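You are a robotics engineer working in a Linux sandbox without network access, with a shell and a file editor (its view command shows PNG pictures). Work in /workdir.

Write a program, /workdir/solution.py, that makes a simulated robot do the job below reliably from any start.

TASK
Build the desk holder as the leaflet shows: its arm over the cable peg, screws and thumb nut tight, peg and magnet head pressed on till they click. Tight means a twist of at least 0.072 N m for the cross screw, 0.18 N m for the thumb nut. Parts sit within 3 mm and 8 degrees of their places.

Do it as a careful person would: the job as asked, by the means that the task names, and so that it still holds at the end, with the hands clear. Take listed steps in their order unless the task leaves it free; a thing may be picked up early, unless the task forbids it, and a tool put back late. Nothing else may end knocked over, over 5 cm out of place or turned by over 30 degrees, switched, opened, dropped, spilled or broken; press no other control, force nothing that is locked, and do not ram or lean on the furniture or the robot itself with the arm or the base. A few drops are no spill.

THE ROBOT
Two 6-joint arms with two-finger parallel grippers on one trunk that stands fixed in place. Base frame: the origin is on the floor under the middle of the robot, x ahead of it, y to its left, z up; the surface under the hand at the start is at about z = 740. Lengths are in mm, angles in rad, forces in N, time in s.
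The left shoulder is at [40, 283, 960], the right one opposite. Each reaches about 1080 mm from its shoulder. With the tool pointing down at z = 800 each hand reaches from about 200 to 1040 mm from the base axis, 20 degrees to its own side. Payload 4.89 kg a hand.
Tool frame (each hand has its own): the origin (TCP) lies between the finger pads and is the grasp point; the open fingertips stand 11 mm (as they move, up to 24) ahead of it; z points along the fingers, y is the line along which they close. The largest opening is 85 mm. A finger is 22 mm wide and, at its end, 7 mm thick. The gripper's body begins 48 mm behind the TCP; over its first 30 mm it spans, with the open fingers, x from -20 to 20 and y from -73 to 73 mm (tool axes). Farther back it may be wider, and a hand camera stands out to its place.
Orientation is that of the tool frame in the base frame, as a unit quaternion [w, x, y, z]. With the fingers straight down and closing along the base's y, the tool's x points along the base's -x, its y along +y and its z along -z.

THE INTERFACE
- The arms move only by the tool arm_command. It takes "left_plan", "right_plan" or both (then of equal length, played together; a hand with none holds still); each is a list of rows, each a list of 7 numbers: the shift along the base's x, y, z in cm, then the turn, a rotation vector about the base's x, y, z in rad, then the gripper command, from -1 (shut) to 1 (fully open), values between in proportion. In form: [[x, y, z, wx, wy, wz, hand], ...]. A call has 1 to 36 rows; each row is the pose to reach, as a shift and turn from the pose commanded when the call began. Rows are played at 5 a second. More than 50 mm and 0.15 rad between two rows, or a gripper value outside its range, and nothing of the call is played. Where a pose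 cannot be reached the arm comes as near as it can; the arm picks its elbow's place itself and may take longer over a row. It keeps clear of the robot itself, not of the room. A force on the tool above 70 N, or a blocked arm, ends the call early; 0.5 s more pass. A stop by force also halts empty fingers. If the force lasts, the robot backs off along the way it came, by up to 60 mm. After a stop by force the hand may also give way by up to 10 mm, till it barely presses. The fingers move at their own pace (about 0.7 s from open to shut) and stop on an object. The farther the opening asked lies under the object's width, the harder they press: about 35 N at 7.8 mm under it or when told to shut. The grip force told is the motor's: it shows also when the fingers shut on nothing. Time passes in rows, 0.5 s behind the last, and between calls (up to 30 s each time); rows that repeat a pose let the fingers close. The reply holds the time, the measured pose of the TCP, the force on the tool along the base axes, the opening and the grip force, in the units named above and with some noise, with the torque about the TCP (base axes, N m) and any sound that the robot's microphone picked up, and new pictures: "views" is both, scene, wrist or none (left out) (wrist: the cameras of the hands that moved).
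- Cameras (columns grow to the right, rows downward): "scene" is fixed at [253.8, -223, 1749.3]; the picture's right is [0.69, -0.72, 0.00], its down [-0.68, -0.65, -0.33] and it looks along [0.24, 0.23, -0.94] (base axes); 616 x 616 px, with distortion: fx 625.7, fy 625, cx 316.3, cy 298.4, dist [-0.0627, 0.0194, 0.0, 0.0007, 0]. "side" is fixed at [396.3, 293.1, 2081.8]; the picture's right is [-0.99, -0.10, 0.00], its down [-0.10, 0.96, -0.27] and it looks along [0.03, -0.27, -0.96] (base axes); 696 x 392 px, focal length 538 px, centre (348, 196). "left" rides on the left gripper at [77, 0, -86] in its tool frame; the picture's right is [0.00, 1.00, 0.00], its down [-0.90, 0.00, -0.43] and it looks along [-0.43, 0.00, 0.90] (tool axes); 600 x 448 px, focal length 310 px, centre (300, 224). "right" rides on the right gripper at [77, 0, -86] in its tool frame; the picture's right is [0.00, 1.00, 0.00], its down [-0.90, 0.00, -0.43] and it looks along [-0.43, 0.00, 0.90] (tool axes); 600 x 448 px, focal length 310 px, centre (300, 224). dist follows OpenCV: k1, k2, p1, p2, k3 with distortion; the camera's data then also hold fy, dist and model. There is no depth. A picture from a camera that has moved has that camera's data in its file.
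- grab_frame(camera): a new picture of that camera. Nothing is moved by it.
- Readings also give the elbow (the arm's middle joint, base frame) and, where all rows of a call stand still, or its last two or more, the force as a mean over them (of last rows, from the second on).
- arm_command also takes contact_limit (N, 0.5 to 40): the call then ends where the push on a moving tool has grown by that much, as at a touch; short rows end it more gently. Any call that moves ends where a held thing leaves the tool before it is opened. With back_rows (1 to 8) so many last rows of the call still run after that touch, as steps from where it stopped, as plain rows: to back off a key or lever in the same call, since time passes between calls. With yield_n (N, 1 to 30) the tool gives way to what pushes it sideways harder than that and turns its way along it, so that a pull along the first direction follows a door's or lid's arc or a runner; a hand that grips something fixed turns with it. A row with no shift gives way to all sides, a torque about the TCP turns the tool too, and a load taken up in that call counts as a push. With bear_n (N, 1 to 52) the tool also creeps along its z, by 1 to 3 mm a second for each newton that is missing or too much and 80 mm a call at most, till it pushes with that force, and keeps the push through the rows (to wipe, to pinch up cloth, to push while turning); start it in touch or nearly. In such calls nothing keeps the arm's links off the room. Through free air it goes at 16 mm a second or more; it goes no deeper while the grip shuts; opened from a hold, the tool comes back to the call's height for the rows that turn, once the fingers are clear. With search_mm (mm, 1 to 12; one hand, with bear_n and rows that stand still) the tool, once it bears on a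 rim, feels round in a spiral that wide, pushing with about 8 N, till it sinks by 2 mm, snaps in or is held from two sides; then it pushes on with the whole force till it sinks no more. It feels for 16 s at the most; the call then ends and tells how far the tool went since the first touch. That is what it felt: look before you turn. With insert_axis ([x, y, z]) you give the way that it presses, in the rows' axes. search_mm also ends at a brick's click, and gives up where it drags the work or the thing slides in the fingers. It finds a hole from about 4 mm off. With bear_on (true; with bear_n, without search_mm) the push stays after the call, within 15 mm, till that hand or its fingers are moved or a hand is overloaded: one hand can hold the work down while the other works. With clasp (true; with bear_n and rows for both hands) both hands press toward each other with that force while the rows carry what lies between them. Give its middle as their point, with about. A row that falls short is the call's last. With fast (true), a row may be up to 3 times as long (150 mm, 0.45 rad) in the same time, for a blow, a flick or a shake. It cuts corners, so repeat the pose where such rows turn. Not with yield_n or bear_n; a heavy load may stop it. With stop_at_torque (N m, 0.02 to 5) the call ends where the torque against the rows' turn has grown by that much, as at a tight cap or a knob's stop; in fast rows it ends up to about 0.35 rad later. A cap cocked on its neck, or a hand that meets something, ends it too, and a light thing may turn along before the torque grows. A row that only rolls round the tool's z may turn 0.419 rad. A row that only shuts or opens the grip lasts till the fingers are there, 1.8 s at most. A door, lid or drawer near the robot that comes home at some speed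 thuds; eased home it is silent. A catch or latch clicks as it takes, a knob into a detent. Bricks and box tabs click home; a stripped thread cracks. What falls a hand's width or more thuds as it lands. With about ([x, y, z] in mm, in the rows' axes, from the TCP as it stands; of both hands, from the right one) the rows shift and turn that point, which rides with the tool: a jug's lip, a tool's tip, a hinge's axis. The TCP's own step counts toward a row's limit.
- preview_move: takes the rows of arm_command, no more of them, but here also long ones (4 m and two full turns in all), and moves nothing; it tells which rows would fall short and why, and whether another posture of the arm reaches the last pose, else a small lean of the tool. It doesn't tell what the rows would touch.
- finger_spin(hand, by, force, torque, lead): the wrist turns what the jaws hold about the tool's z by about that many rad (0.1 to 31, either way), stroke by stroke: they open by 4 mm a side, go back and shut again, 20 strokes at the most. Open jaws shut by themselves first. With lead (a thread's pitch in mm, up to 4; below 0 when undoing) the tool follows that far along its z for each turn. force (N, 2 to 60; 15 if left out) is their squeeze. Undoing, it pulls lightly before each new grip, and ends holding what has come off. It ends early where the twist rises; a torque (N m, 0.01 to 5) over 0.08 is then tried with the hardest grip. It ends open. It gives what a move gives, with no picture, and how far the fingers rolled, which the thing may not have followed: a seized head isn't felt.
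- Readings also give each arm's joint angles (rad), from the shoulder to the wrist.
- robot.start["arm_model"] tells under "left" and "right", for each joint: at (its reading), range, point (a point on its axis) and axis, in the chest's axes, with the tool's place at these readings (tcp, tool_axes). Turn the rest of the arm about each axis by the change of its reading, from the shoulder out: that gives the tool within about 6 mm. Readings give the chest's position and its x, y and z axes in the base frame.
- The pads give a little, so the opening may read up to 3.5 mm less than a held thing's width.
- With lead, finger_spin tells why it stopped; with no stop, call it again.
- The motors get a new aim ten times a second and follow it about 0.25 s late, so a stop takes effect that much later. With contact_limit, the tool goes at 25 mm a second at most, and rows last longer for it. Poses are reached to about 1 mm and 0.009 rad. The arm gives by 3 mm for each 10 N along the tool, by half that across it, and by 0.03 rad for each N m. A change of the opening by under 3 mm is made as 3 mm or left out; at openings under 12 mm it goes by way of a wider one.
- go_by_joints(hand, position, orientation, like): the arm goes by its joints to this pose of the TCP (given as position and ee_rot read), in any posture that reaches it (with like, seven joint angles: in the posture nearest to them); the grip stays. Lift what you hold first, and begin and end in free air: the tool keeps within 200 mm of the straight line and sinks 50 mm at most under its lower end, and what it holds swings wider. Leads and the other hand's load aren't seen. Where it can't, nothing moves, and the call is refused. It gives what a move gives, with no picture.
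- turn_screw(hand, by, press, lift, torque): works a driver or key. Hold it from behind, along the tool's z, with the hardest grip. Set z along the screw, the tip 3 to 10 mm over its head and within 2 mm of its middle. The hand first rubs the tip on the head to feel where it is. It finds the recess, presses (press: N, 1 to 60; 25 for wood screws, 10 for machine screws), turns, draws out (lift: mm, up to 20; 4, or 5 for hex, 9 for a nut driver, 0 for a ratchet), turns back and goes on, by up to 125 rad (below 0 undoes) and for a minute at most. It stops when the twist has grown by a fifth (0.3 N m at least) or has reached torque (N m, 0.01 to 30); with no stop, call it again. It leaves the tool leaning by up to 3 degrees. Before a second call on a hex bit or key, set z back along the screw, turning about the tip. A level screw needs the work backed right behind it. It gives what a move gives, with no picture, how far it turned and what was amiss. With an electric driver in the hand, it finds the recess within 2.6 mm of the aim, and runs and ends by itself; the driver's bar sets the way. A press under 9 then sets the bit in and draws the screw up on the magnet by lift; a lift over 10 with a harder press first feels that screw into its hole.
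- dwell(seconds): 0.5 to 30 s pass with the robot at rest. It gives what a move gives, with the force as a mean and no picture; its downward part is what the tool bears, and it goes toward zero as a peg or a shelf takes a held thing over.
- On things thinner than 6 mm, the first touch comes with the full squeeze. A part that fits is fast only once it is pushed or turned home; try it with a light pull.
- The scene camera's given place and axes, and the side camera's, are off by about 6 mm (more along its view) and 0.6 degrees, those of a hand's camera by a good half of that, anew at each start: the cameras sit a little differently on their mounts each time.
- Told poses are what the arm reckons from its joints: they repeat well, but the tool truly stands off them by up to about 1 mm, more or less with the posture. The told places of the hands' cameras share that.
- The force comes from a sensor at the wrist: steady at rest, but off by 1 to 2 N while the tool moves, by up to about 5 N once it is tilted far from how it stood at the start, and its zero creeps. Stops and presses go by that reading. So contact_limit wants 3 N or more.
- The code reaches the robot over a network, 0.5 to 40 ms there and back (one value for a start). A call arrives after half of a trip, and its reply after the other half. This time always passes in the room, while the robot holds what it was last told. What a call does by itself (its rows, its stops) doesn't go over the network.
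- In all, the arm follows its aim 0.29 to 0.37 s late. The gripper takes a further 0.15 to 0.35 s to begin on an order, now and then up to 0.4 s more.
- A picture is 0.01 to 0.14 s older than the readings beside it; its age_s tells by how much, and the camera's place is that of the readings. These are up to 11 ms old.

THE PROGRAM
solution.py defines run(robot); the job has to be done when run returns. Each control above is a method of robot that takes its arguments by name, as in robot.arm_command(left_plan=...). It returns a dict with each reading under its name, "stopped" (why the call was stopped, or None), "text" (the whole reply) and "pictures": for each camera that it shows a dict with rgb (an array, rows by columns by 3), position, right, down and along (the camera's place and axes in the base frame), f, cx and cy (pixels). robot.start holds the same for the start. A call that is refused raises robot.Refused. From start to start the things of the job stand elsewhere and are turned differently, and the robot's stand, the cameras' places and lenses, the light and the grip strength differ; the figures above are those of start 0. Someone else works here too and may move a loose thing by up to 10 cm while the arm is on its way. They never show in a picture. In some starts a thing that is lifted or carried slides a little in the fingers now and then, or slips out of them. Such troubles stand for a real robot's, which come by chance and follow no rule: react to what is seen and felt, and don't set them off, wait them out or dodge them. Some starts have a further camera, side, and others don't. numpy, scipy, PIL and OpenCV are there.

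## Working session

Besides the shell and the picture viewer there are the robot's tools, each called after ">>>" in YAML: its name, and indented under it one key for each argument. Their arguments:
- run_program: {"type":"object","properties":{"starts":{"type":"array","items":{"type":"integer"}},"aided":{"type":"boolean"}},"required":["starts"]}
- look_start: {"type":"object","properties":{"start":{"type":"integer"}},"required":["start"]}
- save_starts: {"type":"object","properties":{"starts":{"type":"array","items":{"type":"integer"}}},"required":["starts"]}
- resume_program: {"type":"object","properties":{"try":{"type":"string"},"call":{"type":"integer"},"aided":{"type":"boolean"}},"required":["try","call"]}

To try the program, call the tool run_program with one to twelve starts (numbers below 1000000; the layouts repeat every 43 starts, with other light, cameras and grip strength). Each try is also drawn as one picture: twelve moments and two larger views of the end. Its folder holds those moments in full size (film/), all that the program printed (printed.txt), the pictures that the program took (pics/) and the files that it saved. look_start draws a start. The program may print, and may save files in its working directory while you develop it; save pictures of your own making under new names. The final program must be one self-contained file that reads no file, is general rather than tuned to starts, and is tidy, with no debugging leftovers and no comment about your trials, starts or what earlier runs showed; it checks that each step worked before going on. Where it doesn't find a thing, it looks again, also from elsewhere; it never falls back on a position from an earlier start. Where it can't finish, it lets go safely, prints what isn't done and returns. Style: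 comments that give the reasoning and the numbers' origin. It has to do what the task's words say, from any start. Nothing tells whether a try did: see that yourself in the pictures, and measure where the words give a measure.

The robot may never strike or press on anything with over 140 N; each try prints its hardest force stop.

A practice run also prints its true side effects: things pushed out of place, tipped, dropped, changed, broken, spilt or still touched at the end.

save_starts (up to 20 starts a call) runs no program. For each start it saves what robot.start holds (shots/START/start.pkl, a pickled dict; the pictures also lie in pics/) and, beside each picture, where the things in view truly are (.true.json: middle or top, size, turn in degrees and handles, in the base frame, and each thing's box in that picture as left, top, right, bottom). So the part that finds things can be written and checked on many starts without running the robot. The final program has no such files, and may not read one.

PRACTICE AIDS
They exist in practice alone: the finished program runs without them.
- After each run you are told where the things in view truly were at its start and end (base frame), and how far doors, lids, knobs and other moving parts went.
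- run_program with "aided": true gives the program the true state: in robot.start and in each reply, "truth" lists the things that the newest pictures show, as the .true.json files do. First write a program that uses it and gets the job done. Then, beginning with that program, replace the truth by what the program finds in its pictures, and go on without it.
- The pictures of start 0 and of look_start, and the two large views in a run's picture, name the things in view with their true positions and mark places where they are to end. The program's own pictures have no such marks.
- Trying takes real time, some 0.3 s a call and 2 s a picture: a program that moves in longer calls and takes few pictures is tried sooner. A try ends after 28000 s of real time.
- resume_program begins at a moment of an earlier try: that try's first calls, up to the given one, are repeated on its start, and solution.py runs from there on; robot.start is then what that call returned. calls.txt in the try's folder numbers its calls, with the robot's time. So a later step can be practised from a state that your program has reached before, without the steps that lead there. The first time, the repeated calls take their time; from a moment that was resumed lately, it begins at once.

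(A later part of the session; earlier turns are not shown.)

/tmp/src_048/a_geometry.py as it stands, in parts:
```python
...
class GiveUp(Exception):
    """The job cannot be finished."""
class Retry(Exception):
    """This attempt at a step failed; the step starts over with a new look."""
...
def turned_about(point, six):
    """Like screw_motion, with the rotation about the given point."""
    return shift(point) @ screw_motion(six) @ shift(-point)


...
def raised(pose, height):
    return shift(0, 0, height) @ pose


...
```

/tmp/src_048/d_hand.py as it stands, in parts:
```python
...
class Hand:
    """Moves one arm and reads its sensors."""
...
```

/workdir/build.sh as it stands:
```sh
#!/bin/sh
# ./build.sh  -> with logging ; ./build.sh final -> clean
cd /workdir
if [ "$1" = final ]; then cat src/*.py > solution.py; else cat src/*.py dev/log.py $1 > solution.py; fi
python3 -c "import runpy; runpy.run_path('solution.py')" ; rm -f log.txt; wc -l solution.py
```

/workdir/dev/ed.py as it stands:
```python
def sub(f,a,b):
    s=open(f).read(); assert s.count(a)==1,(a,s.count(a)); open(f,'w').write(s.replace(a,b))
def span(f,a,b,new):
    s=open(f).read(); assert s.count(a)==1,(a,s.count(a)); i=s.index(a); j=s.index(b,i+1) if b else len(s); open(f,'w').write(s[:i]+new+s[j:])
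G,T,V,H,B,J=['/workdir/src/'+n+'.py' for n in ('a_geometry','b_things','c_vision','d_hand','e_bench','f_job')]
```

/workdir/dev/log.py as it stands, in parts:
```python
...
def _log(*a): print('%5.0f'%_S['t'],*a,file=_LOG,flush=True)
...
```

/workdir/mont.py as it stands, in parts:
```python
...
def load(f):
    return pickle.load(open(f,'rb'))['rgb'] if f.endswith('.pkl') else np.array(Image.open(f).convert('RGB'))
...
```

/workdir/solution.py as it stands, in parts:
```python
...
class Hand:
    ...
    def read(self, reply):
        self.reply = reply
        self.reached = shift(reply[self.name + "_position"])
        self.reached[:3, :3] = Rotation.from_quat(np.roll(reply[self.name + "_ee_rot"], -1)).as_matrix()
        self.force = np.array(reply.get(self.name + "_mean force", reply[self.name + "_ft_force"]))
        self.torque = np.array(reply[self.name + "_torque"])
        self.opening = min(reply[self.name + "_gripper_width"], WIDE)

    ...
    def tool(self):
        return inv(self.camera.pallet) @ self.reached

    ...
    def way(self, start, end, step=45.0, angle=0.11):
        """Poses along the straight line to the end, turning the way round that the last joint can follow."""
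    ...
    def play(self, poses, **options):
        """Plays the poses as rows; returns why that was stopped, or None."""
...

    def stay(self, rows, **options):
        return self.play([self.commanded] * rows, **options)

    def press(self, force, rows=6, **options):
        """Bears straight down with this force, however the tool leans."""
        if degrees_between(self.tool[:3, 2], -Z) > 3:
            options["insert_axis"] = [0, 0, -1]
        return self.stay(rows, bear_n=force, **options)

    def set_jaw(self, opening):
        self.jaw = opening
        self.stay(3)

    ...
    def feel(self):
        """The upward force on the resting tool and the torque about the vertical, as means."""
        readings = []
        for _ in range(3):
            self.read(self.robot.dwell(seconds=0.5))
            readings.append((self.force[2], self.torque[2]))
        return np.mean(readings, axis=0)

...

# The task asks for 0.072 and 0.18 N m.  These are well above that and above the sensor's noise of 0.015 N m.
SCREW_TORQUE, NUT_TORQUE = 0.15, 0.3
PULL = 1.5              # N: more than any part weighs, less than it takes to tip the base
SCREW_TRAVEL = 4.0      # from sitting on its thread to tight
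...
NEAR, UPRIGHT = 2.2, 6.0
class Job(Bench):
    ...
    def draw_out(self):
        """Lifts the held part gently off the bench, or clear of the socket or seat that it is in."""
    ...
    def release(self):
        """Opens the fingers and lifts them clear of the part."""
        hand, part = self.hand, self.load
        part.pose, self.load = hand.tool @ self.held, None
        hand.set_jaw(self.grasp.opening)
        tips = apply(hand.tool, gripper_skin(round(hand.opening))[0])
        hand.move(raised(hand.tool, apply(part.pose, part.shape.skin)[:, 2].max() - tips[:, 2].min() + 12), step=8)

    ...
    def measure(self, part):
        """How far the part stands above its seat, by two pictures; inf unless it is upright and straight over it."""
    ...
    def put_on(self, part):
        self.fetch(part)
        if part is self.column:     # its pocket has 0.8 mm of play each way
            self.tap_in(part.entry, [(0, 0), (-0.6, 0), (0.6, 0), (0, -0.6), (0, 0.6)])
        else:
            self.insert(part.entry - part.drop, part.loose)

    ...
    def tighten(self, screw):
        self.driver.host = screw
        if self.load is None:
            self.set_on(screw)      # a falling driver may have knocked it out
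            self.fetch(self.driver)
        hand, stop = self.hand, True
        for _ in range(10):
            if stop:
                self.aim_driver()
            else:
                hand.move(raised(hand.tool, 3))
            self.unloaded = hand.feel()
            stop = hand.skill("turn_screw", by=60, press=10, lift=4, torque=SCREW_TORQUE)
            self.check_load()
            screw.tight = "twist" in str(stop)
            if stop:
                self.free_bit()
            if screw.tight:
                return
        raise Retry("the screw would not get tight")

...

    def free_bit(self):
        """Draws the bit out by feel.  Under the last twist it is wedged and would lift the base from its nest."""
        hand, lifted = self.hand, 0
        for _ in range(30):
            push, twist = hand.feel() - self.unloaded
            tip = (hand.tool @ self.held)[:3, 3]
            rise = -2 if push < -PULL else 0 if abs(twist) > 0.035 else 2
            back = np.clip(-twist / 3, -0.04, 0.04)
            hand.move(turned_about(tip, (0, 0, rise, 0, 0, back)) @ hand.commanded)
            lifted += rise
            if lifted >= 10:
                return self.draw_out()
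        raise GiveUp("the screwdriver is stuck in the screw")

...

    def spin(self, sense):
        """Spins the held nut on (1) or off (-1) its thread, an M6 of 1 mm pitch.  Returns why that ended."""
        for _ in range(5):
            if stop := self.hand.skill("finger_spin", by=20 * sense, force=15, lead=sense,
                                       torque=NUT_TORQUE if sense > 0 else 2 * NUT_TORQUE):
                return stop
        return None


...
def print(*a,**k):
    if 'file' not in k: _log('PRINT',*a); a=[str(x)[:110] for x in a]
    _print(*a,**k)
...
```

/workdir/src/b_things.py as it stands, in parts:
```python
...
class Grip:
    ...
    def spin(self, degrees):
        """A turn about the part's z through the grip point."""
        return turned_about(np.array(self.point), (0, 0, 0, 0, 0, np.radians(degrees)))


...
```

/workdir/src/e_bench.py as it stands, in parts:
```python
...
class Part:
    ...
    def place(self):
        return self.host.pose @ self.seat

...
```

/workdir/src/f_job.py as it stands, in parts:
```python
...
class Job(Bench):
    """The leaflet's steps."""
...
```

```bash
cd /workdir && cat runs/008_start11/printed.txt | cut -c1-200; grep -n -A32 "^def run" runs/008_start11/solution.py | cut -c1-200; echo ======; cat runs/009_start11/printed.txt | cut -c1-200;  grep -n -A32 "^def run" runs/009_start11/solution.py | cut -c1-200
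```

```text
start t 262.0 p [550.2  99.6 944.5] F [-0.8 -0.4 -0.8] T [ 0.06 -0.12 -0.01] w 29.0 ['taken']
back t 265.4 p [550.4  99.5 944.6] F [-0.2 -0.4 -0.9] T [ 0.06 -0.05  0.01] w 29.0 []
bear t 267.0 p [551.1  99.1 935.9] F [-2.6  1.1 18.3] T [0.18 0.19 0.02] w 29.0 []
turn t 273.7 p [550.2  98.7 935.5] F [-0.8  0.2 11. ] T [ 0.01 -0.02  0.02] w 29.0 []
    cross screw [550.0, 99.0, 764.0] -131.0 0 [757.0, 771.0]
    cross screw [550.0, 41.0, 767.0] -1.0 0 [760.0, 774.0]
0 935.4 [-1.2 -0.2 11.2] [ 0.12 -0.01  0.02] -0.627 None
1 935.4 [-0.9 -0.3 11.2] [0.09 0.01 0.01] -0.688 None
    cross screw [550.0, 99.0, 764.0] -138.0 0 [757.0, 771.0]
    cross screw [550.0, 41.0, 767.0] -1.0 0 [760.0, 774.0]
2 935.3 [-0.9 -0.2 10.7] [ 0.02 -0.07  0.01] -0.744 None
3 935.3 [-1.3 -0.5 11. ] [ 0.13 -0.03  0.02] -0.799 None
    cross screw [550.0, 99.0, 764.0] -144.0 0 [757.0, 771.0]
    cross screw [550.0, 41.0, 767.0] -1.0 0 [760.0, 774.0]
4 935.2 [-1.  -0.2 11.3] [ 0.08 -0.02  0.01] -0.864 None
5 935.5 [-0.9  0.  10.7] [ 0.08 -0.01  0.02] -0.929 None
    cross screw [550.0, 99.0, 763.0] -152.0 0 [756.0, 770.0]
    cross screw [550.0, 41.0, 767.0] -1.0 0 [760.0, 774.0]
6 935.4 [-1.3 -0.1 11.5] [-0.02 -0.05  0.  ] -0.99 None
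7 935.5 [-1.2 -0.4 10.9] [0.05 0.03 0.02] -1.045 None
    cross screw [550.0, 99.0, 763.0] -158.0 0 [756.0, 770.0]
    cross screw [550.0, 41.0, 767.0] -1.0 0 [760.0, 774.0]
8 935.6 [-1.  -0.4 11.4] [ 0.11 -0.01  0.02] -1.107 None
9 935.5 [-1.1  0.  10.4] [ 0.05 -0.03  0.01] -1.164 None
    cross screw [550.0, 99.0, 763.0] -165.0 0 [756.0, 770.0]
    cross screw [550.0, 41.0, 767.0] -1.0 0 [760.0, 774.0]
10 935.4 [-0.7 -0.4 11.1] [ 0.05 -0.01  0.02] -1.223 None
11 935.2 [-1.  0. 11.] [-0.04 -0.01  0.02] -1.293 None
    cross screw [550.0, 99.0, 763.0] -172.0 0 [756.0, 770.0]
    cross screw [550.0, 41.0, 767.0] -1.0 0 [760.0, 774.0]
12 935.2 [-1.  -0.5 10.8] [ 0.04 -0.04  0.01] -1.347 None
13 935.4 [-1.2 -0.9 10.9] [-0.01  0.06  0.02] -1.407 None
    cross screw [550.0, 99.0, 763.0] -179.0 0 [756.0, 770.0]
    cross screw [550.0, 41.0, 767.0] -1.0 0 [760.0, 774.0]
14 935.4 [-0.8 -0.5 11.1] [0.01 0.02 0.01] -1.468 None
15 935.4 [-1.  -0.9 11.4] [-0.02  0.09  0.02] -1.532 None
    cross screw [550.0, 99.0, 763.0] 174.0 0 [756.0, 770.0]
    cross screw [550.0, 41.0, 767.0] -1.0 0 [760.0, 774.0]
16 935.4 [-1.6 -1.  10.7] [ 0.14 -0.01  0.02] -1.587 None
17 935.4 [-0.8  0.  11.1] [0.06 0.01 0.  ] -1.649 None
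    cross screw [550.0, 99.0, 763.0] 167.0 0 [756.0, 770.0]
    cross screw [550.0, 41.0, 767.0] -1.0 0 [760.0, 774.0]
18 935.3 [-0.8 -0.7 11.4] [0.15 0.01 0.01] -1.702 None
19 935.2 [-1.3 -1.  11.1] [0.02 0.03 0.03] -1.768 None
    cross screw [550.0, 99.0, 763.0] 161.0 0 [756.0, 770.0]
    cross screw [550.0, 41.0, 767.0] -1.0 0 [760.0, 774.0]
20 935.3 [-2.  -0.2 11.3] [ 0.02 -0.03  0.02] -1.833 None
21 935.0 [-1.6 -0.7 10.9] [ 0.05 -0.05  0.01] -1.89 None
    cross screw [550.0, 99.0, 763.0] 154.0 0 [756.0, 770.0]
    cross screw [550.0, 41.0, 767.0] -1.0 0 [760.0, 774.0]
77:def run(robot):
78-    L, Rr = Arm(robot,'left'), Arm(robot,'right')
79-    A=L; A.g=0
80-    A.say('start')
81-    A.play([(A.cp,rz(1.5*np.pi*i/12)@A.cR,0) for i in range(1,13)]); A.say('back')
82-    A.still(4,bear_n=12,bear_on=True); A.say('bear')
83-    A.play([(A.cp,rz(-.1*i)@A.cR,0) for i in range(1,30)],bear_n=12,bear_on=True,stop_at_torque=0.06); A.say('turn'); tr(robot,'left','cross screw')
84-    for k in range(22):
85-        R=rz(-0.06)@A.cR
86-        A.play([(A.cp,R,0)]*2,bear_n=12,bear_on=True); print(k,A.p[2],A.F,A.T,A.r['left_joint angles'][-1],A.r.get('heard'))
87-        if k%2: tr(robot,'left','cross screw')
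======
start t 262.0 p [550.2  99.6 944.5] F [-0.8 -0.4 -0.8] T [ 0.06 -0.12 -0.01] w 29.0 ['taken']
back t 265.4 p [550.2  99.6 944.5] F [-0.2 -0.4 -0.8] T [ 0.06 -0.04  0.01] w 29.0 []
bear t 267.0 p [550.9  98.9 939.5] F [-2.   0.5 13.6] T [0.09 0.08 0.  ] w 29.0 []
turn t 274.1 p [550.1  98.9 938.8] F [-0.9 -0.1  8.5] T [0.06 0.01 0.01] w 29.0 []
    cross screw [550.0, 99.0, 763.0] 125.0 0 [756.0, 770.0]
    cross screw [550.0, 41.0, 767.0] -1.0 0 [760.0, 774.0]
back t 278.1 p [549.9 100.  942.2] F [-0.5 -0.2 -0.6] T [ 0.04 -0.09  0.01] w 29.0 []
bear t 279.6 p [550.4  99.5 938.8] F [-1.1 -0.5 11.2] T [ 0.04 -0.05  0.01] w 29.0 []
turn t 285.3 p [549.   99.  938.5] F [-0.5 -0.6  1.2] T [ 0.1  -0.09  0.02] w 29.0 ['stopped in row 21 (left hand): the torque grew by the amount asked; the commanded pose is now the measured one']
    cross screw [550.0, 99.0, 763.0] -44.0 0 [756.0, 770.0]
    cross screw [550.0, 41.0, 767.0] -1.0 0 [760.0, 774.0]
0 938.5 [-1.8  0.2  9.1] [0.1  0.   0.06] -0.632 None [-44.0, -1.0]
1 938.5 [-1.9 -0.3  9.2] [ 0.17 -0.01  0.08] -0.693 None [-46.0, -1.0]
2 938.4 [-1.7 -0.4  9.1] [0.14 0.02 0.1 ] -0.754 None [-49.0, -1.0]
3 938.4 [-1.6  0.1  9.8] [0.13 0.08 0.11] -0.812 None [-53.0, -1.0]
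4 938.4 [-1.2 -0.1  9.7] [0.13 0.11 0.15] -0.871 None [-56.0, -1.0]
5 938.4 [-1.2 -0.2  9.3] [0.13 0.09 0.18] -0.929 None [-59.0, -1.0]
6 938.2 [-1.3  0.   8.9] [0.11 0.09 0.19] -0.986 None [-63.0, -1.0]
7 938.2 [-1.4  0.1  8.7] [0.08 0.04 0.23] -1.044 None [-66.0, -1.0]
8 938.4 [-1.8  0.2  9.3] [0.08 0.   0.27] -1.107 None [-69.0, -1.0]
9 938.4 [-1.7 -0.1  9.1] [0.1  0.05 0.3 ] -1.164 None [-73.0, -1.0]
10 938.4 [-1.8  0.3  9.5] [0.08 0.11 0.33] -1.222 None [-76.0, -1.0]
11 938.5 [-2.   0.1  9.3] [0.12 0.01 0.32] -1.288 None [-80.0, -1.0]
12 938.5 [-1.3 -0.2  9. ] [0.1  0.05 0.33] -1.34 None [-83.0, -1.0]
13 938.5 [-1.6 -0.2  9.4] [0.13 0.09 0.38] -1.401 None [-86.0, -1.0]
14 938.5 [-1.4 -0.2  8.7] [0.18 0.05 0.41] -1.459 None [-90.0, -1.0]
15 938.2 [-1.8  0.2  9.2] [ 0.17 -0.04  0.44] -1.525 None [-93.0, -1.0]
16 938.5 [-1.2  0.   9.1] [0.23 0.05 0.49] -1.583 None [-96.0, -1.0]
17 938.3 [-1.7 -0.3  9.2] [ 0.29 -0.01  0.5 ] -1.639 None [-100.0, -1.0]
18 938.3 [-1.   0.6  9.5] [0.18 0.04 0.54] -1.695 None [-103.0, -1.0]
19 938.3 [-1.4  0.3  9.5] [0.17 0.03 0.54] -1.758 None [-107.0, -1.0]
20 938.3 [-1.2  0.3  8.8] [0.24 0.01 0.6 ] -1.815 None [-110.0, -1.0]
21 938.4 [-1.3  0.1  9. ] [0.23 0.04 0.6 ] -1.878 None [-113.0, -1.0]
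22 938.5 [-1.   0.3  9.1] [0.27 0.01 0.65] -1.936 None [-117.0, -1.0]
23 938.5 [-1.1  0.7  9.2] [0.19 0.02 0.66] -1.991 None [-120.0, -1.0]
77:def run(robot):
78-    L, Rr = Arm(robot,'left'), Arm(robot,'right')
79-    A=L; A.g=0
80-    A.say('start')
81-    for st in range(2):
82-        A.play([(A.cp,rz(1.5*np.pi*i/12)@A.cR,0) for i in range(1,13)]); A.say('back')
83-        A.still(4,bear_n=10,bear_on=True); A.say('bear')
84-        A.play([(A.cp,rz(-1.5*np.pi*i/32)@A.cR,0) for i in range(1,33)],bear_n=10,bear_on=True,stop_at_torque=0.06); A.say('turn'); tr(robot,'left','cross screw')
85-        if A.r['stopped']: break
86-        A.cp=A.p.copy(); A.move(A.cp+Z*8)
87-    for k in range(24):
88-        R=rz(-0.06)@A.cR
89-        A.play([(A.cp,R,0)]*2,bear_n=10,bear_on=True); print(k,A.p[2],A.F,A.T,A.r['left_joint angles'][-1],A.r.get('heard'),[t['yaw'] for t in robot.grab_frame(camera='left')['truth'] if t['name']=
```

```bash
cd /workdir && cat runs/010_start11/printed.txt | cut -c1-200; grep -n -A28 "^def run" runs/010_start11/solution.py | cut -c1-220; echo; grep -h "cross screw" runs/00[567]_start11/printed.txt | cut -c1-100 | head -40
```

```text
0 [ 0.  -0.1  0. ] 0 [ 0.  -0.1  0. ] 0 [ 0.  -0.1  0. ] 0.2 [-0.2 -0.1  0. ] 0.4 [-0.4 -0.1  0. ] 0.6 [-0.6 -0.1  0. ] 0.8 [ 0.2 -0.4  0.3] 1 [ 0.  -0.4  0.3] 1 [ 0.  -0.4  0.3] 1 [ 0.  -0.4  0.3] 0.
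bear t 286.1 p [550.9  99.1 939.5] F [-1.7 -0.3 11.2] T [0.17 0.06 0.03] w 29.0 []
turn t 290.1 p [549.7  99.  939. ] F [-0.4 -0.2 10.1] T [ 0.07 -0.03  0.03] w 29.0 []
    cross screw [550.0, 99.0, 763.0] 125.0 0 [756.0, 770.0]
    cross screw [550.0, 41.0, 767.0] -1.0 0 [760.0, 774.0]
bear t 295.6 p [550.7  99.9 938.7] F [-1.4 -0.4 10.8] T [ 0.   -0.06  0.  ] w 29.0 []
turn t 298.6 p [549.7  98.9 938.4] F [-0.9 -0.5  1.9] T [ 0.1   0.03 -0.12] w 29.0 ['stopped in row 12 (left hand): the torque grew by the amount asked; the commanded pose is now the measured one']
    cross screw [550.0, 99.0, 763.0] -54.0 0 [756.0, 770.0]
    cross screw [550.0, 41.0, 767.0] -1.0 0 [760.0, 774.0]
screw t 332.4 p [549.5  40.5 944.1] F [-0.7  0.2 -0.3] T [ 0.  -0.1  0. ] w 29.0 ['turned: 1.972']
[ 0.    0.01 -1.  ] [0.445, 0.367, 0.0, 1.655, 2.019, 1.578, -1.859]
bear t 337.1 p [549.1  41.5 942.6] F [-0.7  0.2  8.1] T [ 0.02 -0.11  0.01] w 29.0 []
turn t 341.2 p [549.8  41.1 942. ] F [-0.4 -0.5  8.7] T [ 0.05 -0.09  0.02] w 29.0 []
    cross screw [550.0, 99.0, 763.0] -54.0 0 [756.0, 770.0]
    cross screw [550.0, 41.0, 767.0] -36.0 0 [760.0, 774.0]
bear t 346.7 p [550.3  41.1 942.2] F [-1.9  0.3  9.2] T [0.11 0.   0.01] w 29.0 []
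turn t 350.6 p [549.3  41.8 941.5] F [-0.5  0.1  8.1] T [0.04 0.01 0.03] w 29.0 []
    cross screw [550.0, 99.0, 763.0] -54.0 0 [756.0, 770.0]
    cross screw [550.0, 41.0, 766.0] 55.0 0 [759.0, 773.0]
bear t 356.2 p [549.7  41.1 941.3] F [-1.3  0.2  9.7] T [ 0.13  0.09 -0.01] w 29.0 []
turn t 361.3 p [549.6  41.2 940.8] F [-0.8  0.2  9.2] T [0.02 0.   0.02] w 29.0 []
    cross screw [550.0, 99.0, 763.0] -54.0 0 [756.0, 770.0]
    cross screw [550.0, 41.0, 765.0] 145.0 0 [758.0, 772.0]
bear t 366.9 p [549.5  40.7 940.9] F [-1.5 -0.1 11.4] T [0.16 0.09 0.02] w 29.0 []
turn t 370.8 p [550.4  41.  940.2] F [-1.6  0.  10. ] T [ 0.14 -0.02  0.02] w 29.0 []
    cross screw [550.0, 99.0, 763.0] -54.0 0 [756.0, 770.0]
    cross screw [550.0, 41.0, 765.0] -124.0 0 [758.0, 772.0]
bear t 376.4 p [549.8  40.7 938.4] F [-1.9  0.4 11.8] T [0.18 0.08 0.01] w 29.0 []
turn t 380.3 p [549.2  40.7 937.8] F [-1.4 -0.5  9.2] T [-0.01 -0.12  0.01] w 29.0 []
    cross screw [550.0, 99.0, 763.0] -54.0 0 [756.0, 770.0]
    cross screw [550.0, 41.0, 764.0] -33.0 0 [757.0, 771.0]
bear t 386.0 p [550.1  41.  937.8] F [-1.7 -0.3 12. ] T [0.28 0.1  0.01] w 29.0 []
turn t 389.9 p [549.4  41.8 937.2] F [-1.4 -0.9  9.3] T [ 0.03 -0.01  0.01] w 29.0 []
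    cross screw [550.0, 99.0, 763.0] -54.0 0 [756.0, 770.0]
    cross screw [550.0, 41.0, 764.0] 57.0 0 [757.0, 771.0]
bear t 395.5 p [550.6  40.9 937. ] F [-1.5  0.1 10.2] T [0.16 0.08 0.01] w 29.0 []
turn t 399.4 p [550.8  40.7 936.7] F [-1.7  0.2  9.5] T [0.07 0.01 0.03] w 29.0 []
    cross screw [550.0, 99.0, 763.0] -54.0 0 [756.0, 770.0]
    cross screw [550.0, 41.0, 763.0] 148.0 0 [756.0, 770.0]
bear t 404.9 p [550.1  41.2 936.6] F [-1.6  0.3  9.4] T [0.17 0.04 0.03] w 29.0 []
turn t 406.1 p [549.9  41.3 936.6] F [-0.7 -0.4  1.3] T [ 0.15 -0.03 -0.1 ] w 29.0 ['stopped in row 4 (left hand): the torque grew by the amount asked; the commanded pose is now the measured one']
    cross screw [550.0, 99.0, 763.0] -54.0 0 [756.0, 770.0]
    cross screw [550.0, 41.0, 763.0] 123.0 0 [756.0, 770.0]
in t 421.5 p [503.2 324.6 988.2] F [-0.5 -0.4 -0.4] T [ 0.04 -0.07  0.02] w 29.0 []
home t 426.4 p [503.7 324.6 926.2] F [-0.8 -0.2 -0.5] T [ 0.03 -0.14  0.04] w 29.0 []
    cross screwdriver [503.0, 329.0, 854.0] 76.0 86 [751.0, 957.0]
86:def run(robot):
87-    L, Rr = Arm(robot,'left'), Arm(robot,'right')
88-    A=Rr; p0=A.cp.copy()
89-    for d in [0,0,0,.2,.4,.6,.8,1,1,1,.8,.6,.4,.2,0,5,0,5,0,-5,0]:
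90-        A.move(p0+[d,0,0]); print(d,(A.p-A.cp).round(1),end=' ')
91-    print()
92-    A=L; A.g=0
93-    screw_on(robot,A)
94-    A.move(A.cp+Z*140); p=O+[65,-29,9+14+176]
95-    A.move([p[0],p[1],1085],Y(-60)); A.move(R=Y(0)); A.exact(p+Z*5)
96-    r=robot.turn_screw(hand='left',by=2,press=10,lift=4,torque=0.15); A.read(r); A.say('screw'); A.cp=A.p.copy(); A.cR=A.R.copy(); print(A.R[:,2],r['left_joint angles'])
97-    screw_on(robot,A)
98-    A.move(A.cp+Z*140); p=O+[19.5,255,176]
99-    A.move([p[0],p[1],1085],Y(-60)); A.move(R=Y(0)); A.exact(p+Z*76); A.snap('drv_over'); A.move(p+Z*60,step=1.5,contact_limit=5); A.say('in'); A.move(p-Z*2,step=3,contact_limit=6); A.say('home')
100-    A.move(g=45,hold=2); A.move(A.cp+Z*150); tr(robot,'left','driver')

    {'name': 'cross screw', 'centre': [550.0, 99.0, 766.0], 'size': [9.0, 9.0, 14.0], 'yaw': 38.0, '
    {'name': 'cross screw', 'centre': [550.0, 41.0, 767.0], 'size': [9.0, 9.0, 14.0], 'yaw': -1.0, '
    {'name': 'cross screwdriver', 'centre': [553.0, 97.0, 878.0], 'size': [204.0, 34.0, 31.0], 'yaw'
    {'name': 'cross screw', 'centre': [550.0, 99.0, 764.0], 'size': [9.0, 9.0, 14.0], 'yaw': -123.0,
    {'name': 'cross screw', 'centre': [550.0, 41.0, 767.0], 'size': [9.0, 9.0, 14.0], 'yaw': -1.0, '
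    {'name': 'cross screwdriver', 'centre': [553.0, 98.0, 875.0], 'size': [204.0, 34.0, 31.0], 'yaw'
    {'name': 'cross screw', 'centre': [550.0, 99.0, 763.0], 'size': [9.0, 9.0, 14.0], 'yaw': -63.0, 
    {'name': 'cross screw', 'centre': [550.0, 41.0, 767.0], 'size': [9.0, 9.0, 14.0], 'yaw': -1.0, '
    {'name': 'cross screwdriver', 'centre': [553.0, 101.0, 869.0], 'size': [204.0, 34.0, 31.0], 'yaw
    cross screw [550.0, 99.0, 764.0] 29.0 0 [757.0, 771.0]
    cross screw [550.0, 41.0, 767.0] -1.0 0 [760.0, 774.0]
    cross screwdriver [553.0, 96.0, 870.0] -77.0 87 [767.0, 973.0]
    cross screw [550.0, 99.0, 764.0] 23.0 0 [757.0, 771.0]
    cross screw [550.0, 41.0, 767.0] -1.0 0 [760.0, 774.0]
    cross screwdriver [552.0, 96.0, 870.0] -79.0 87 [767.0, 973.0]
    cross screw [550.0, 99.0, 764.0] 18.0 0 [757.0, 771.0]
    cross screw [550.0, 41.0, 767.0] -1.0 0 [760.0, 774.0]
    cross screwdriver [552.0, 95.0, 870.0] -89.0 87 [767.0, 973.0]
    cross screw [550.0, 99.0, 764.0] 12.0 0 [757.0, 771.0]
    cross screw [550.0, 41.0, 767.0] -1.0 0 [760.0, 774.0]
    cross screwdriver [551.0, 95.0, 870.0] -91.0 87 [767.0, 973.0]
    cross screw [550.0, 99.0, 764.0] 7.0 0 [757.0, 771.0]
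    cross screw [550.0, 41.0, 767.0] -1.0 0 [760.0, 774.0]
    cross screwdriver [550.0, 95.0, 870.0] -92.0 87 [767.0, 973.0]
    cross screw [550.0, 99.0, 764.0] 1.0 0 [757.0, 771.0]
    cross screw [550.0, 41.0, 767.0] -1.0 0 [760.0, 774.0]
    cross screwdriver [550.0, 95.0, 870.0] -100.0 87 [767.0, 973.0]
    cross screw [550.0, 99.0, 764.0] -4.0 0 [757.0, 771.0]
    cross screw [550.0, 41.0, 767.0] -1.0 0 [760.0, 774.0]
    cross screwdriver [550.0, 95.0, 870.0] -106.0 87 [767.0, 973.0]
    cross screw [550.0, 99.0, 764.0] -4.0 0 [757.0, 771.0]
    cross screw [550.0, 41.0, 767.0] -1.0 0 [760.0, 774.0]
    cross screwdriver [550.0, 94.0, 870.0] -110.0 88 [767.0, 973.0]
```

```bash
cd /workdir && grep -n -i -E "nut|spin" runs/011_start11/printed.txt | cut -c1-260 | tail -14; grep -n -E "finger_spin|stop_at_torque" runs/011_start11/solution.py | cut -c1-240; python3 - <<'EOF'
import pickle
s=pickle.load(open('/workdir/shots/3/start.pkl','rb'))
print(s['arm_model']['left']['range'], s['arm_model']['left']['at'])
EOF
grep -h "finger_sp" runs/042_start8[6-9]/log.txt | cut -c1-260
```

```text
34:at nut t 400.4 p [620.2  95.3 779.4] F [0.  0.  0.4] T [-0.01  0.01  0.  ] w 41.9 []
37:nut t 412.9 p [550.8  70.4 912.8] F [0.3 0.2 0.7] T [-0.01 -0.02 -0.02] w 26.1 ["stopped in row 12 (right hand): the force on the tool changed by as much as was asked; the commanded pose now lies on the row's line, as far along as "]
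38:    thumb nut [550.0, 70.0, 893.0] -22.0 0 [886.0, 900.0]
40:    thumb nut [550.0, 70.0, 893.0] -22.0 0 [886.0, 900.0]
41:spin t 480.8 p [550.6  70.3 910.6] F [-0.1  0.2 -0.2] T [-0.02 -0.03 -0.02] w 39.3 ['fingers rolled: 17.802', 'strokes: 7']
42:    thumb nut [550.0, 70.0, 890.0] 39.0 0 [883.0, 897.0]
43:spin t 546.9 p [549.9  70.  909. ] F [-0.3 -0.4 -0.1] T [ 0.05 -0.05 -0.02] w 39.3 ['fingers rolled: 15.708', 'strokes: 6']
44:    thumb nut [550.0, 70.0, 888.0] -142.0 0 [881.0, 895.0]
45:spin t 585.0 p [550.7  70.5 909.2] F [-0.4 -0.3 -0.4] T [ 0.05 -0.08 -0.02] w 39.3 ['fingers rolled: 4.59', 'strokes: 4', 'stopped: the twist at the wrist rose to the torque asked for']
46:    thumb nut [550.0, 70.0, 887.0] -41.0 0 [880.0, 894.0]
82:        A.play([(A.cp,rz(-1.5*np.pi*i/16)@A.cR,0) for i in range(1,17)],bear_n=10,bear_on=True,stop_at_torque=0.07); A.say('turn'); tr(robot,'left','cross screw')
112:        r=robot.finger_spin(hand='right',by=20,force=15,torque=0.3,lead=1.0); A.read(r); A.say('spin'); tr(robot,'right','nut')
[[-2.96706, 2.96706], [-1.65806, 1.95477], [0.0, 0.0], [0.03491, 2.86234], [-1.15192, 4.76475], [-2.96706, 2.96706], [-3.05433, 3.05433]] [0.13648, 0.13456, 0.00017, 1.56259, 1.69681, 1.57027, 0.13614]
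 1259    #568 finger_sp {} p [600.3, -30.0, 910.3] F [0.2, 0.4, 1.3] T 0.01 w 40.8 ['fingers rolled: 17.104', 'strokes: 6']
 1323    #569 finger_sp {} p [600.4, -30.1, 907.2] F [0.4, 0.8, 0.9] T -0.01 w 38.7 ['fingers rolled: 15.708', 'strokes: 6']
 1360    #570 finger_sp {} p [600.5, -29.5, 906.1] F [0.2, 0.4, 1.4] T -0.02 w 38.7 ['fingers rolled: 5.568', 'strokes: 4', 'stopped: the twist at the wrist rose to the torque asked for']
 1327    #581 finger_sp {} p [499.9, -30.1, 911.7] F [-0.4, -0.8, 1.4] T 0.0 w 40.0 ['fingers rolled: 17.104', 'strokes: 6']
 1393    #582 finger_sp {} p [500.0, -30.2, 911.0] F [-0.4, -0.6, 0.3] T -0.01 w 39.2 ['fingers rolled: 15.708', 'strokes: 6']
 1431    #583 finger_sp {} p [499.9, -30.4, 910.3] F [-0.7, -0.6, 0.9] T 0.0 w 39.2 ['fingers rolled: 5.48', 'strokes: 4', 'stopped: the twist at the wrist rose to the torque asked for']
 1680    #805 finger_sp {} p [550.6, -30.3, 911.3] F [-0.5, -0.8, -1.8] T 0.0 w 38.9 ['fingers rolled: 18.85', 'strokes: 7']
 1747    #806 finger_sp {} p [550.0, -30.4, 909.6] F [-0.7, -1.3, -1.5] T 0.01 w 38.9 ['fingers rolled: 15.708', 'strokes: 6']
 1782    #807 finger_sp {} p [549.4, -30.1, 909.2] F [-0.4, -1.2, -1.2] T 0.01 w 38.9 ['fingers rolled: 3.159', 'strokes: 4', 'stopped: the twist at the wrist rose to the torque asked for']
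 1292    #588 finger_sp {} p [600.6, -30.3, 909.3] F [0.3, 1.0, 0.3] T 0.01 w 39.2 ['fingers rolled: 18.85', 'strokes: 7']
 1356    #589 finger_sp {} p [601.2, -29.8, 907.5] F [0.5, 0.4, 0.3] T 0.02 w 39.2 ['fingers rolled: 15.708', 'strokes: 6']
 1390    #590 finger_sp {} p [600.6, -29.9, 907.1] F [0.3, 0.9, 0.0] T 0.02 w 39.2 ['fingers rolled: 3.176', 'strokes: 4', 'stopped: the twist at the wrist rose to the torque asked for']
```

```bash
cd /workdir
python3 - <<'EOF'
exec(open('/workdir/dev/ed.py').read())
sub(J,'''# The task asks for 0.072 and 0.18 N m.  These are well above that and above the sensor's noise of 0.015 N m.
SCREW_TORQUE, NUT_TORQUE = 0.15, 0.3
''','''# The task asks for 0.072 and 0.18 N m.  These leave room for the sensor's zero, which wanders by up to 0.05 N m.
SCREW_TORQUE, NUT_TORQUE = 0.18, 0.3
''')
sub(J,'''            screw.tight = "twist" in str(stop)
            if stop:
''','''            if "twist" in str(stop):
                hand.press(10)
                screw.tight = self.twist_to(SCREW_TORQUE, screw)
            if stop:
''')
span(J,'''    def free_bit(self):''','''    def spin(self, sense):''','''    def twist_to(self, torque, part):
        """Turns the part on in small steps till it holds this torque at rest; tells whether it came to that.

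        The robot's own routines stop at a torque felt in motion, and then swing back, which undoes some of it.
        """
        for _ in range(10):
            self.hand.roll(-0.05, part.place[:3, 3])
            if (self.hand.feel() - self.unloaded)[1] > torque:
                return True
        return False

    def free_bit(self):
        """Draws the bit out by feel.  Under a twist it is wedged and would lift the base from its nest."""
        hand, bottom = self.hand, self.hand.tool[2, 3]
        for _ in range(30):
            push, twist = hand.feel() - self.unloaded
            rise = -2 if push < -PULL else 0 if abs(twist) > 0.06 else 2
            hand.roll(np.clip(twist / 5, -0.03, 0.03), self.driver.place[:3, 3], rise)
            if hand.tool[2, 3] > bottom + 8:
                return self.draw_out()
        raise GiveUp("the screwdriver is stuck in the screw")

    def screw_nut_on(self):
        hand, nut = self.hand, self.nut
        self.put_on(nut)
        for _ in range(3):
            if not nut.tight and "twist" in str(self.spin(1)):
                self.unloaded = hand.feel()
                hand.set_jaw(0)
                nut.tight = self.twist_to(NUT_TORQUE, nut)
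        self.release()
        nut.tight = self.measure(nut) < NEAR and nut.tight
        if not nut.tight:
            raise Retry("the thumb nut is not tight on the washer")

''')
sub(H,'''    def stay(self, rows, **options):''','''    def roll(self, angle, point, rise=0.0):
        """Makes a small turn about the vertical through this point, unless the last joint would near its end."""
        pose = turned_about(point, (0, 0, 0, 0, 0, angle)) @ self.commanded
        in_range = abs(self.reply[self.name + "_joint angles"][-1] + angle) < 3
        self.play([raised(pose if in_range else self.commanded, rise)] * 2)

    def stay(self, rows, **options):''')
EOF
grep -n "def turned_about" -A6 src/a_geometry.py; grep -n "tight" src/e_bench.py src/b_things.py; grep -n "joint angles" runs/009_start11/solution.py | head -3; python3 - <<'EOF'
import pickle
s=pickle.load(open('/workdir/shots/3/start.pkl','rb'))
print([k for k in s]); print(s['arm_model']['left']['axis'][-1], s['arm_model']['right']['axis'][-1], s['arm_model']['right']['range'][-1])
EOF
```

```text
56:def turned_about(point, six):
57-    """Like screw_motion, with the rotation about the given point."""
58-    return shift(point) @ screw_motion(six) @ shift(-point)
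59-
60-
61-def rotation_vector(pose):
62-    return Rotation.from_matrix(pose[:3, :3]).as_rotvec()
src/e_bench.py:20:    tight: bool = False
src/e_bench.py:484:                at_pick[pick] = self.tightness(plan, plan.pose, others)
src/e_bench.py:490:                at_goal[key] = strain + (strain < np.inf and self.tightness(plan, places[goal], others))
src/e_bench.py:494:    def tightness(self, plan, pose, others):
89:        A.play([(A.cp,R,0)]*2,bear_n=10,bear_on=True); print(k,A.p[2],A.F,A.T,A.r['left_joint angles'][-1],A.r.get('heard'),[t['yaw'] for t in robot.grab_frame(camera='left')['truth'] if t['name']=='cross screw'])
['stopped', 'text', 't', 'left_position', 'left_ee_rot', 'left_ft_force', 'left_torque', 'left_gripper_width', 'left_finger_force', 'left_joint angles', 'left_elbow', 'right_position', 'right_ee_rot', 'right_ft_force', 'right_torque', 'right_gripper_width', 'right_finger_force', 'right_joint angles', 'right_elbow', 'chest position', 'chest axes', 'pictures', 'arm_model']
[0.0003, 0.0005, 1.0] [0.0007, 0.0007, -1.0] [-3.05433, 3.05433]
```

```bash
cd /workdir && python3 - <<'EOF'
exec(open('/workdir/dev/ed.py').read())
span(J,'''    def screw_nut_on(self):''','''    def spin(self, sense):''','''    def screw_nut_on(self):
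        self.put_on(self.nut)
        hand, tight = self.hand, False
        for _ in range(3):
            if tight or "twist" not in str(self.spin(1)):
                break
            self.unloaded = hand.feel()
            hand.set_jaw(0)
            tight = self.twist_to(NUT_TORQUE, self.nut)
        self.release()
        if self.measure(self.nut) > NEAR or not tight:
            raise Retry("the thumb nut is not tight on the washer")

''')
sub(H,'''        in_range = abs(self.reply[self.name + "_joint angles"][-1] + angle) < 3
''','''        in_range = abs(self.reply[self.name + "_joint angles"][-1] + self.side * angle) < 3     # it ends at 3.05
''')
EOF
cat > dev/x8.py <<'EOF'
# logs true yaw and joint 6 after each small roll
_roll=Hand.roll
def _yaws(h):
    T=h.robot.grab_frame(camera=h.name).get('truth') or []
    return [(t['name'][-5:],int(t['centre'][1]),int(t['centre'][2]),int(t['yaw'])) for t in T if t['name'].endswith(('screw','nut')) and abs(t['centre'][0]-h.reached[0,3])<15]
def _roll2(self,angle,point,rise=0.0):
    _roll(self,angle,point,rise); _log('   roll %.3f rise %d'%(angle,rise),'q6',self.reply[self.name+'_joint angles'][-1],'T',self.torque[2],self.reply.get('heard'),_yaws(self))
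Hand.roll=_roll2
_tw=Job.twist_to
def _tw2(self,*a):
    h=self.hand; _log('twist_to from q6',h.reply[h.name+'_joint angles'][-1],'zero',self.unloaded,_yaws(h)); r=_tw(self,*a); _log('twist_to ->',r); return r
Job.twist_to=_tw2
EOF
./build.sh dev/x8.py
```

```text
2176 solution.py
```

>>> run_program:
  starts: [45,51,62,81]
  aided: true

```text
start 45: the program ran to its end; ended at 1870 s after 1008 calls; force stops 0; side effects: none; picture: runs/052_start45/film.png
truly, at the start (base frame, mm): flanged column middle [398.0, 180.0, 815.0], turned 49.0 degrees; foot cover middle [371.0, 19.0, 759.0], turned 67.0 degrees; holder arm middle [560.0, -160.0, 773.0], turned -90.0 degrees; nylon washer middle [445.0, -160.0, 762.0], turned -90.0 degrees; cross screw middle [465.0, 90.0, 771.0], turned -90.0 degrees; thumb nut middle [402.0, -221.0, 759.0], turned 121.0 degrees; magnet head middle [509.0, -224.0, 761.0], turned -30.0 degrees; cable peg middle [477.0, 176.0, 764.0], turned 14.0 degrees; cross screwdriver middle [503.0, 228.0, 854.0], turned 81.0 degrees; desk holder leaflet middle [791.0, -103.0, 873.0], turned -81.0 degrees; red-sealed box middle [656.0, 433.0, 807.0], turned -90.0 degrees; blue-sealed box middle [714.0, 435.0, 807.0], turned -90.0 degrees; green-sealed box middle [598.0, 435.0, 807.0], turned -90.0 degrees; orange-sealed box middle [772.0, 433.0, 807.0], turned -90.0 degrees; weighted base middle [525.0, -30.0, 758.0], turned -90.0 degrees; ribbed foam stand middle [685.0, 435.0, 757.0], turned -90.0 degrees
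truly, at the end (base frame, mm): flanged column middle [550.0, -30.0, 824.0], turned -91.0 degrees; foot cover middle [551.0, -30.0, 768.0], turned 89.0 degrees; holder arm middle [525.0, -30.0, 879.0], turned -91.0 degrees; nylon washer middle [550.0, -30.0, 878.0], turned -97.0 degrees; thumb nut middle [550.0, -30.0, 887.0], turned 65.0 degrees; magnet head middle [498.0, -29.0, 892.0], turned -7.0 degrees; cable peg middle [497.0, -30.0, 766.0], turned -48.0 degrees; export carton back bottom flap middle [596.0, 685.0, 751.0], turned to 0.0 degrees (shut 90.0, open 0.0); green-sealed box middle [598.0, 435.0, 807.0], turned -90.0 degrees; export carton right bottom flap middle [600.0, 655.0, 744.0], turned to -0.0 degrees (shut 90.0, open 0.0); red-sealed box middle [656.0, 433.0, 807.0], turned -90.0 degrees
truly, parts that move: export carton back bottom flap turns from 90 (shut) to 0 (open) degrees: 0 at the start, 0 to 0 on the way, 0 at the end; export carton right bottom flap turns from 90 (shut) to 0 (open) degrees: -0 at the start, -0 to -0 on the way, -0 at the end; export carton front bottom flap turns from 90 (shut) to 0 (open) degrees: 0 at the start, 0 to 0 on the way, 0 at the end
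Starting over with pressing in the cable peg: the cable peg is no longer where it was
The desk holder is built.

start 51: the program ran to its end; ended at 1598 s after 760 calls; force stops 0; side effects: none; picture: runs/052_start51/film.png
truly, at the start (base frame, mm): flanged column middle [533.0, 267.0, 815.0], turned 122.0 degrees; foot cover middle [516.0, 184.0, 759.0], turned 162.0 degrees; holder arm middle [510.0, -60.0, 773.0], turned -90.0 degrees; nylon washer middle [395.0, -60.0, 762.0], turned -90.0 degrees; cross screw middle [415.0, 240.0, 771.0], turned -90.0 degrees; cross screw middle [415.0, 190.0, 771.0], turned -90.0 degrees; thumb nut middle [382.0, -3.0, 759.0], turned 31.0 degrees; magnet head middle [376.0, -235.0, 761.0], turned -136.0 degrees; cable peg middle [495.0, -95.0, 764.0], turned 96.0 degrees; cross screwdriver middle [453.0, 328.0, 854.0], turned 81.0 degrees; red-sealed box middle [606.0, 533.0, 807.0], turned -90.0 degrees; blue-sealed box middle [664.0, 535.0, 807.0], turned -90.0 degrees; orange-sealed box middle [722.0, 533.0, 807.0], turned -90.0 degrees; green-sealed box middle [548.0, 535.0, 807.0], turned -90.0 degrees; ribbed foam stand middle [635.0, 535.0, 757.0], turned -90.0 degrees; desk holder leaflet middle [729.0, -4.0, 873.0], turned -93.0 degrees
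truly, at the end (base frame, mm): flanged column middle [500.0, 70.0, 824.0], turned 89.0 degrees; foot cover middle [500.0, 69.0, 768.0], turned 89.0 degrees; holder arm middle [475.0, 70.0, 879.0], turned -92.0 degrees; nylon washer middle [500.0, 69.0, 878.0], turned -91.0 degrees; cross screw middle [500.0, 41.0, 763.0], turned -50.0 degrees; thumb nut middle [500.0, 70.0, 887.0], turned -9.0 degrees; magnet head middle [448.0, 71.0, 892.0], turned -78.0 degrees; cable peg middle [447.0, 70.0, 766.0], turned 96.0 degrees; green-sealed box middle [548.0, 535.0, 807.0], turned -90.0 degrees; red-sealed box middle [606.0, 533.0, 807.0], turned -90.0 degrees; blue-sealed box middle [664.0, 535.0, 807.0], turned -90.0 degrees; export carton right bottom flap middle [550.0, 755.0, 744.0], turned to -0.0 degrees (shut 90.0, open 0.0); cross screwdriver middle [456.0, 327.0, 854.0], turned 100.0 degrees; export carton back bottom flap middle [546.0, 785.0, 751.0], turned to 0.0 degrees (shut 90.0, open 0.0); ribbed foam stand middle [635.0, 535.0, 757.0], turned -90.0 degrees; orange-sealed box middle [722.0, 533.0, 807.0], turned -90.0 degrees
truly, parts that move: export carton right wall turns from 90 (shut) to 0 (open) degrees: 2 at the start, 2 to 2 on the way, 2 at the end; export carton right bottom flap turns from 90 (shut) to 0 (open) degrees: -0 at the start, -0 to -0 on the way, -0 at the end; export carton back bottom flap turns from 90 (shut) to 0 (open) degrees: 0 at the start, 0 to 0 on the way, 0 at the end
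The desk holder is built.

start 62: the program ran to its end; ended at 2097 s after 1154 calls; force stops 0; side effects: none; picture: runs/052_start62/film.png
truly, at the start (base frame, mm): flanged column middle [681.0, 244.0, 815.0], turned 46.0 degrees; foot cover middle [632.0, 139.0, 759.0], turned -164.0 degrees; holder arm middle [660.0, -110.0, 773.0], turned -90.0 degrees; nylon washer middle [545.0, -110.0, 762.0], turned -90.0 degrees; cross screw middle [565.0, 190.0, 771.0], turned -90.0 degrees; cross screw middle [565.0, 140.0, 771.0], turned -90.0 degrees; thumb nut middle [448.0, -219.0, 759.0], turned 95.0 degrees; magnet head middle [615.0, -210.0, 761.0], turned 18.0 degrees; cable peg middle [447.0, -22.0, 764.0], turned -117.0 degrees; cross screwdriver middle [603.0, 278.0, 854.0], turned 81.0 degrees; weighted base middle [625.0, 20.0, 758.0], turned -90.0 degrees; desk holder pallet middle [585.0, 20.0, 781.0], turned -90.0 degrees; desk holder leaflet middle [910.0, -49.0, 873.0], turned -100.0 degrees; green-sealed box middle [698.0, 485.0, 807.0], turned -90.0 degrees
truly, at the end (base frame, mm): flanged column middle [650.0, 20.0, 824.0], turned 90.0 degrees; foot cover middle [650.0, 20.0, 768.0], turned 90.0 degrees; holder arm middle [624.0, 21.0, 879.0], turned -91.0 degrees; nylon washer middle [650.0, 19.0, 878.0], turned -92.0 degrees; thumb nut middle [650.0, 20.0, 887.0], turned 50.0 degrees; magnet head middle [598.0, 21.0, 892.0], turned 20.0 degrees; cable peg middle [597.0, 20.0, 766.0], turned -118.0 degrees; green-sealed box middle [698.0, 485.0, 807.0], turned -90.0 degrees
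Starting over with pressing in the cable peg: stopped in row 4 (left hand): the held thing left the tool; the 
Starting over with sliding the foot cover on: stopped in row 11 (left hand): the held thing left the tool; the
Starting over with setting the arm on: stopped in row 7 (left hand): the held thing left the tool; the command
Starting over with setting the arm on: stopped in row 6 (left hand): the held thing left the tool; the command
Starting over with setting the arm on: the fingers missed the arm
The desk holder is built.

start 81: the program ran to its end; ended at 1707 s after 884 calls; force stops 0; side effects: none; picture: runs/052_start81/film.png
truly, at the start (base frame, mm): flanged column middle [427.0, 25.0, 815.0], turned 60.0 degrees; foot cover middle [342.0, 169.0, 759.0], turned 29.0 degrees; holder arm middle [560.0, -110.0, 773.0], turned -90.0 degrees; nylon washer middle [445.0, -110.0, 762.0], turned -90.0 degrees; cross screw middle [465.0, 190.0, 771.0], turned -90.0 degrees; thumb nut middle [612.0, -47.0, 759.0], turned 136.0 degrees; magnet head middle [364.0, -95.0, 761.0], turned -87.0 degrees; cable peg middle [572.0, 200.0, 764.0], turned -79.0 degrees; cross screwdriver middle [503.0, 278.0, 854.0], turned 81.0 degrees; green-sealed box middle [598.0, 485.0, 807.0], turned -90.0 degrees; red-sealed box middle [656.0, 483.0, 807.0], turned -90.0 degrees; desk holder leaflet middle [810.0, -14.0, 873.0], turned -86.0 degrees; blue-sealed box middle [714.0, 485.0, 807.0], turned -90.0 degrees; orange-sealed box middle [772.0, 483.0, 807.0], turned -90.0 degrees; weighted base middle [525.0, 20.0, 758.0], turned -90.0 degrees; ribbed foam stand middle [685.0, 485.0, 757.0], turned -90.0 degrees
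truly, at the end (base frame, mm): flanged column middle [550.0, 20.0, 824.0], turned 89.0 degrees; foot cover middle [550.0, 20.0, 768.0], turned -90.0 degrees; holder arm middle [525.0, 21.0, 879.0], turned -92.0 degrees; nylon washer middle [550.0, 19.0, 878.0], turned -90.0 degrees; cross screw middle [550.0, -9.0, 763.0], turned -106.0 degrees; thumb nut middle [550.0, 20.0, 887.0], turned 109.0 degrees; magnet head middle [498.0, 21.0, 892.0], turned -90.0 degrees; cable peg middle [497.0, 20.0, 766.0], turned -140.0 degrees; green-sealed box middle [598.0, 485.0, 807.0], turned -90.0 degrees; red-sealed box middle [656.0, 483.0, 807.0], turned -90.0 degrees; export carton back bottom flap middle [596.0, 735.0, 751.0], turned to 0.0 degrees (shut 90.0, open 0.0); export carton right bottom flap middle [600.0, 705.0, 744.0], turned to -0.0 degrees (shut 90.0, open 0.0); blue-sealed box middle [714.0, 485.0, 807.0], turned -90.0 degrees; cross screwdriver middle [503.0, 279.0, 854.0], turned 80.0 degrees
truly, parts that move: export carton back bottom flap turns from 90 (shut) to 0 (open) degrees: 0 at the start, 0 to 0 on the way, 0 at the end; export carton right bottom flap turns from 90 (shut) to 0 (open) degrees: -0 at the start, -0 to -0 on the way, -0 at the end
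Starting over with setting the second screw in: stopped in row 7 (right hand): the held thing left the tool; t
Starting over with setting the second screw in: stopped in row 3 (right hand): the held thing left the tool; t
The desk holder is built.
```

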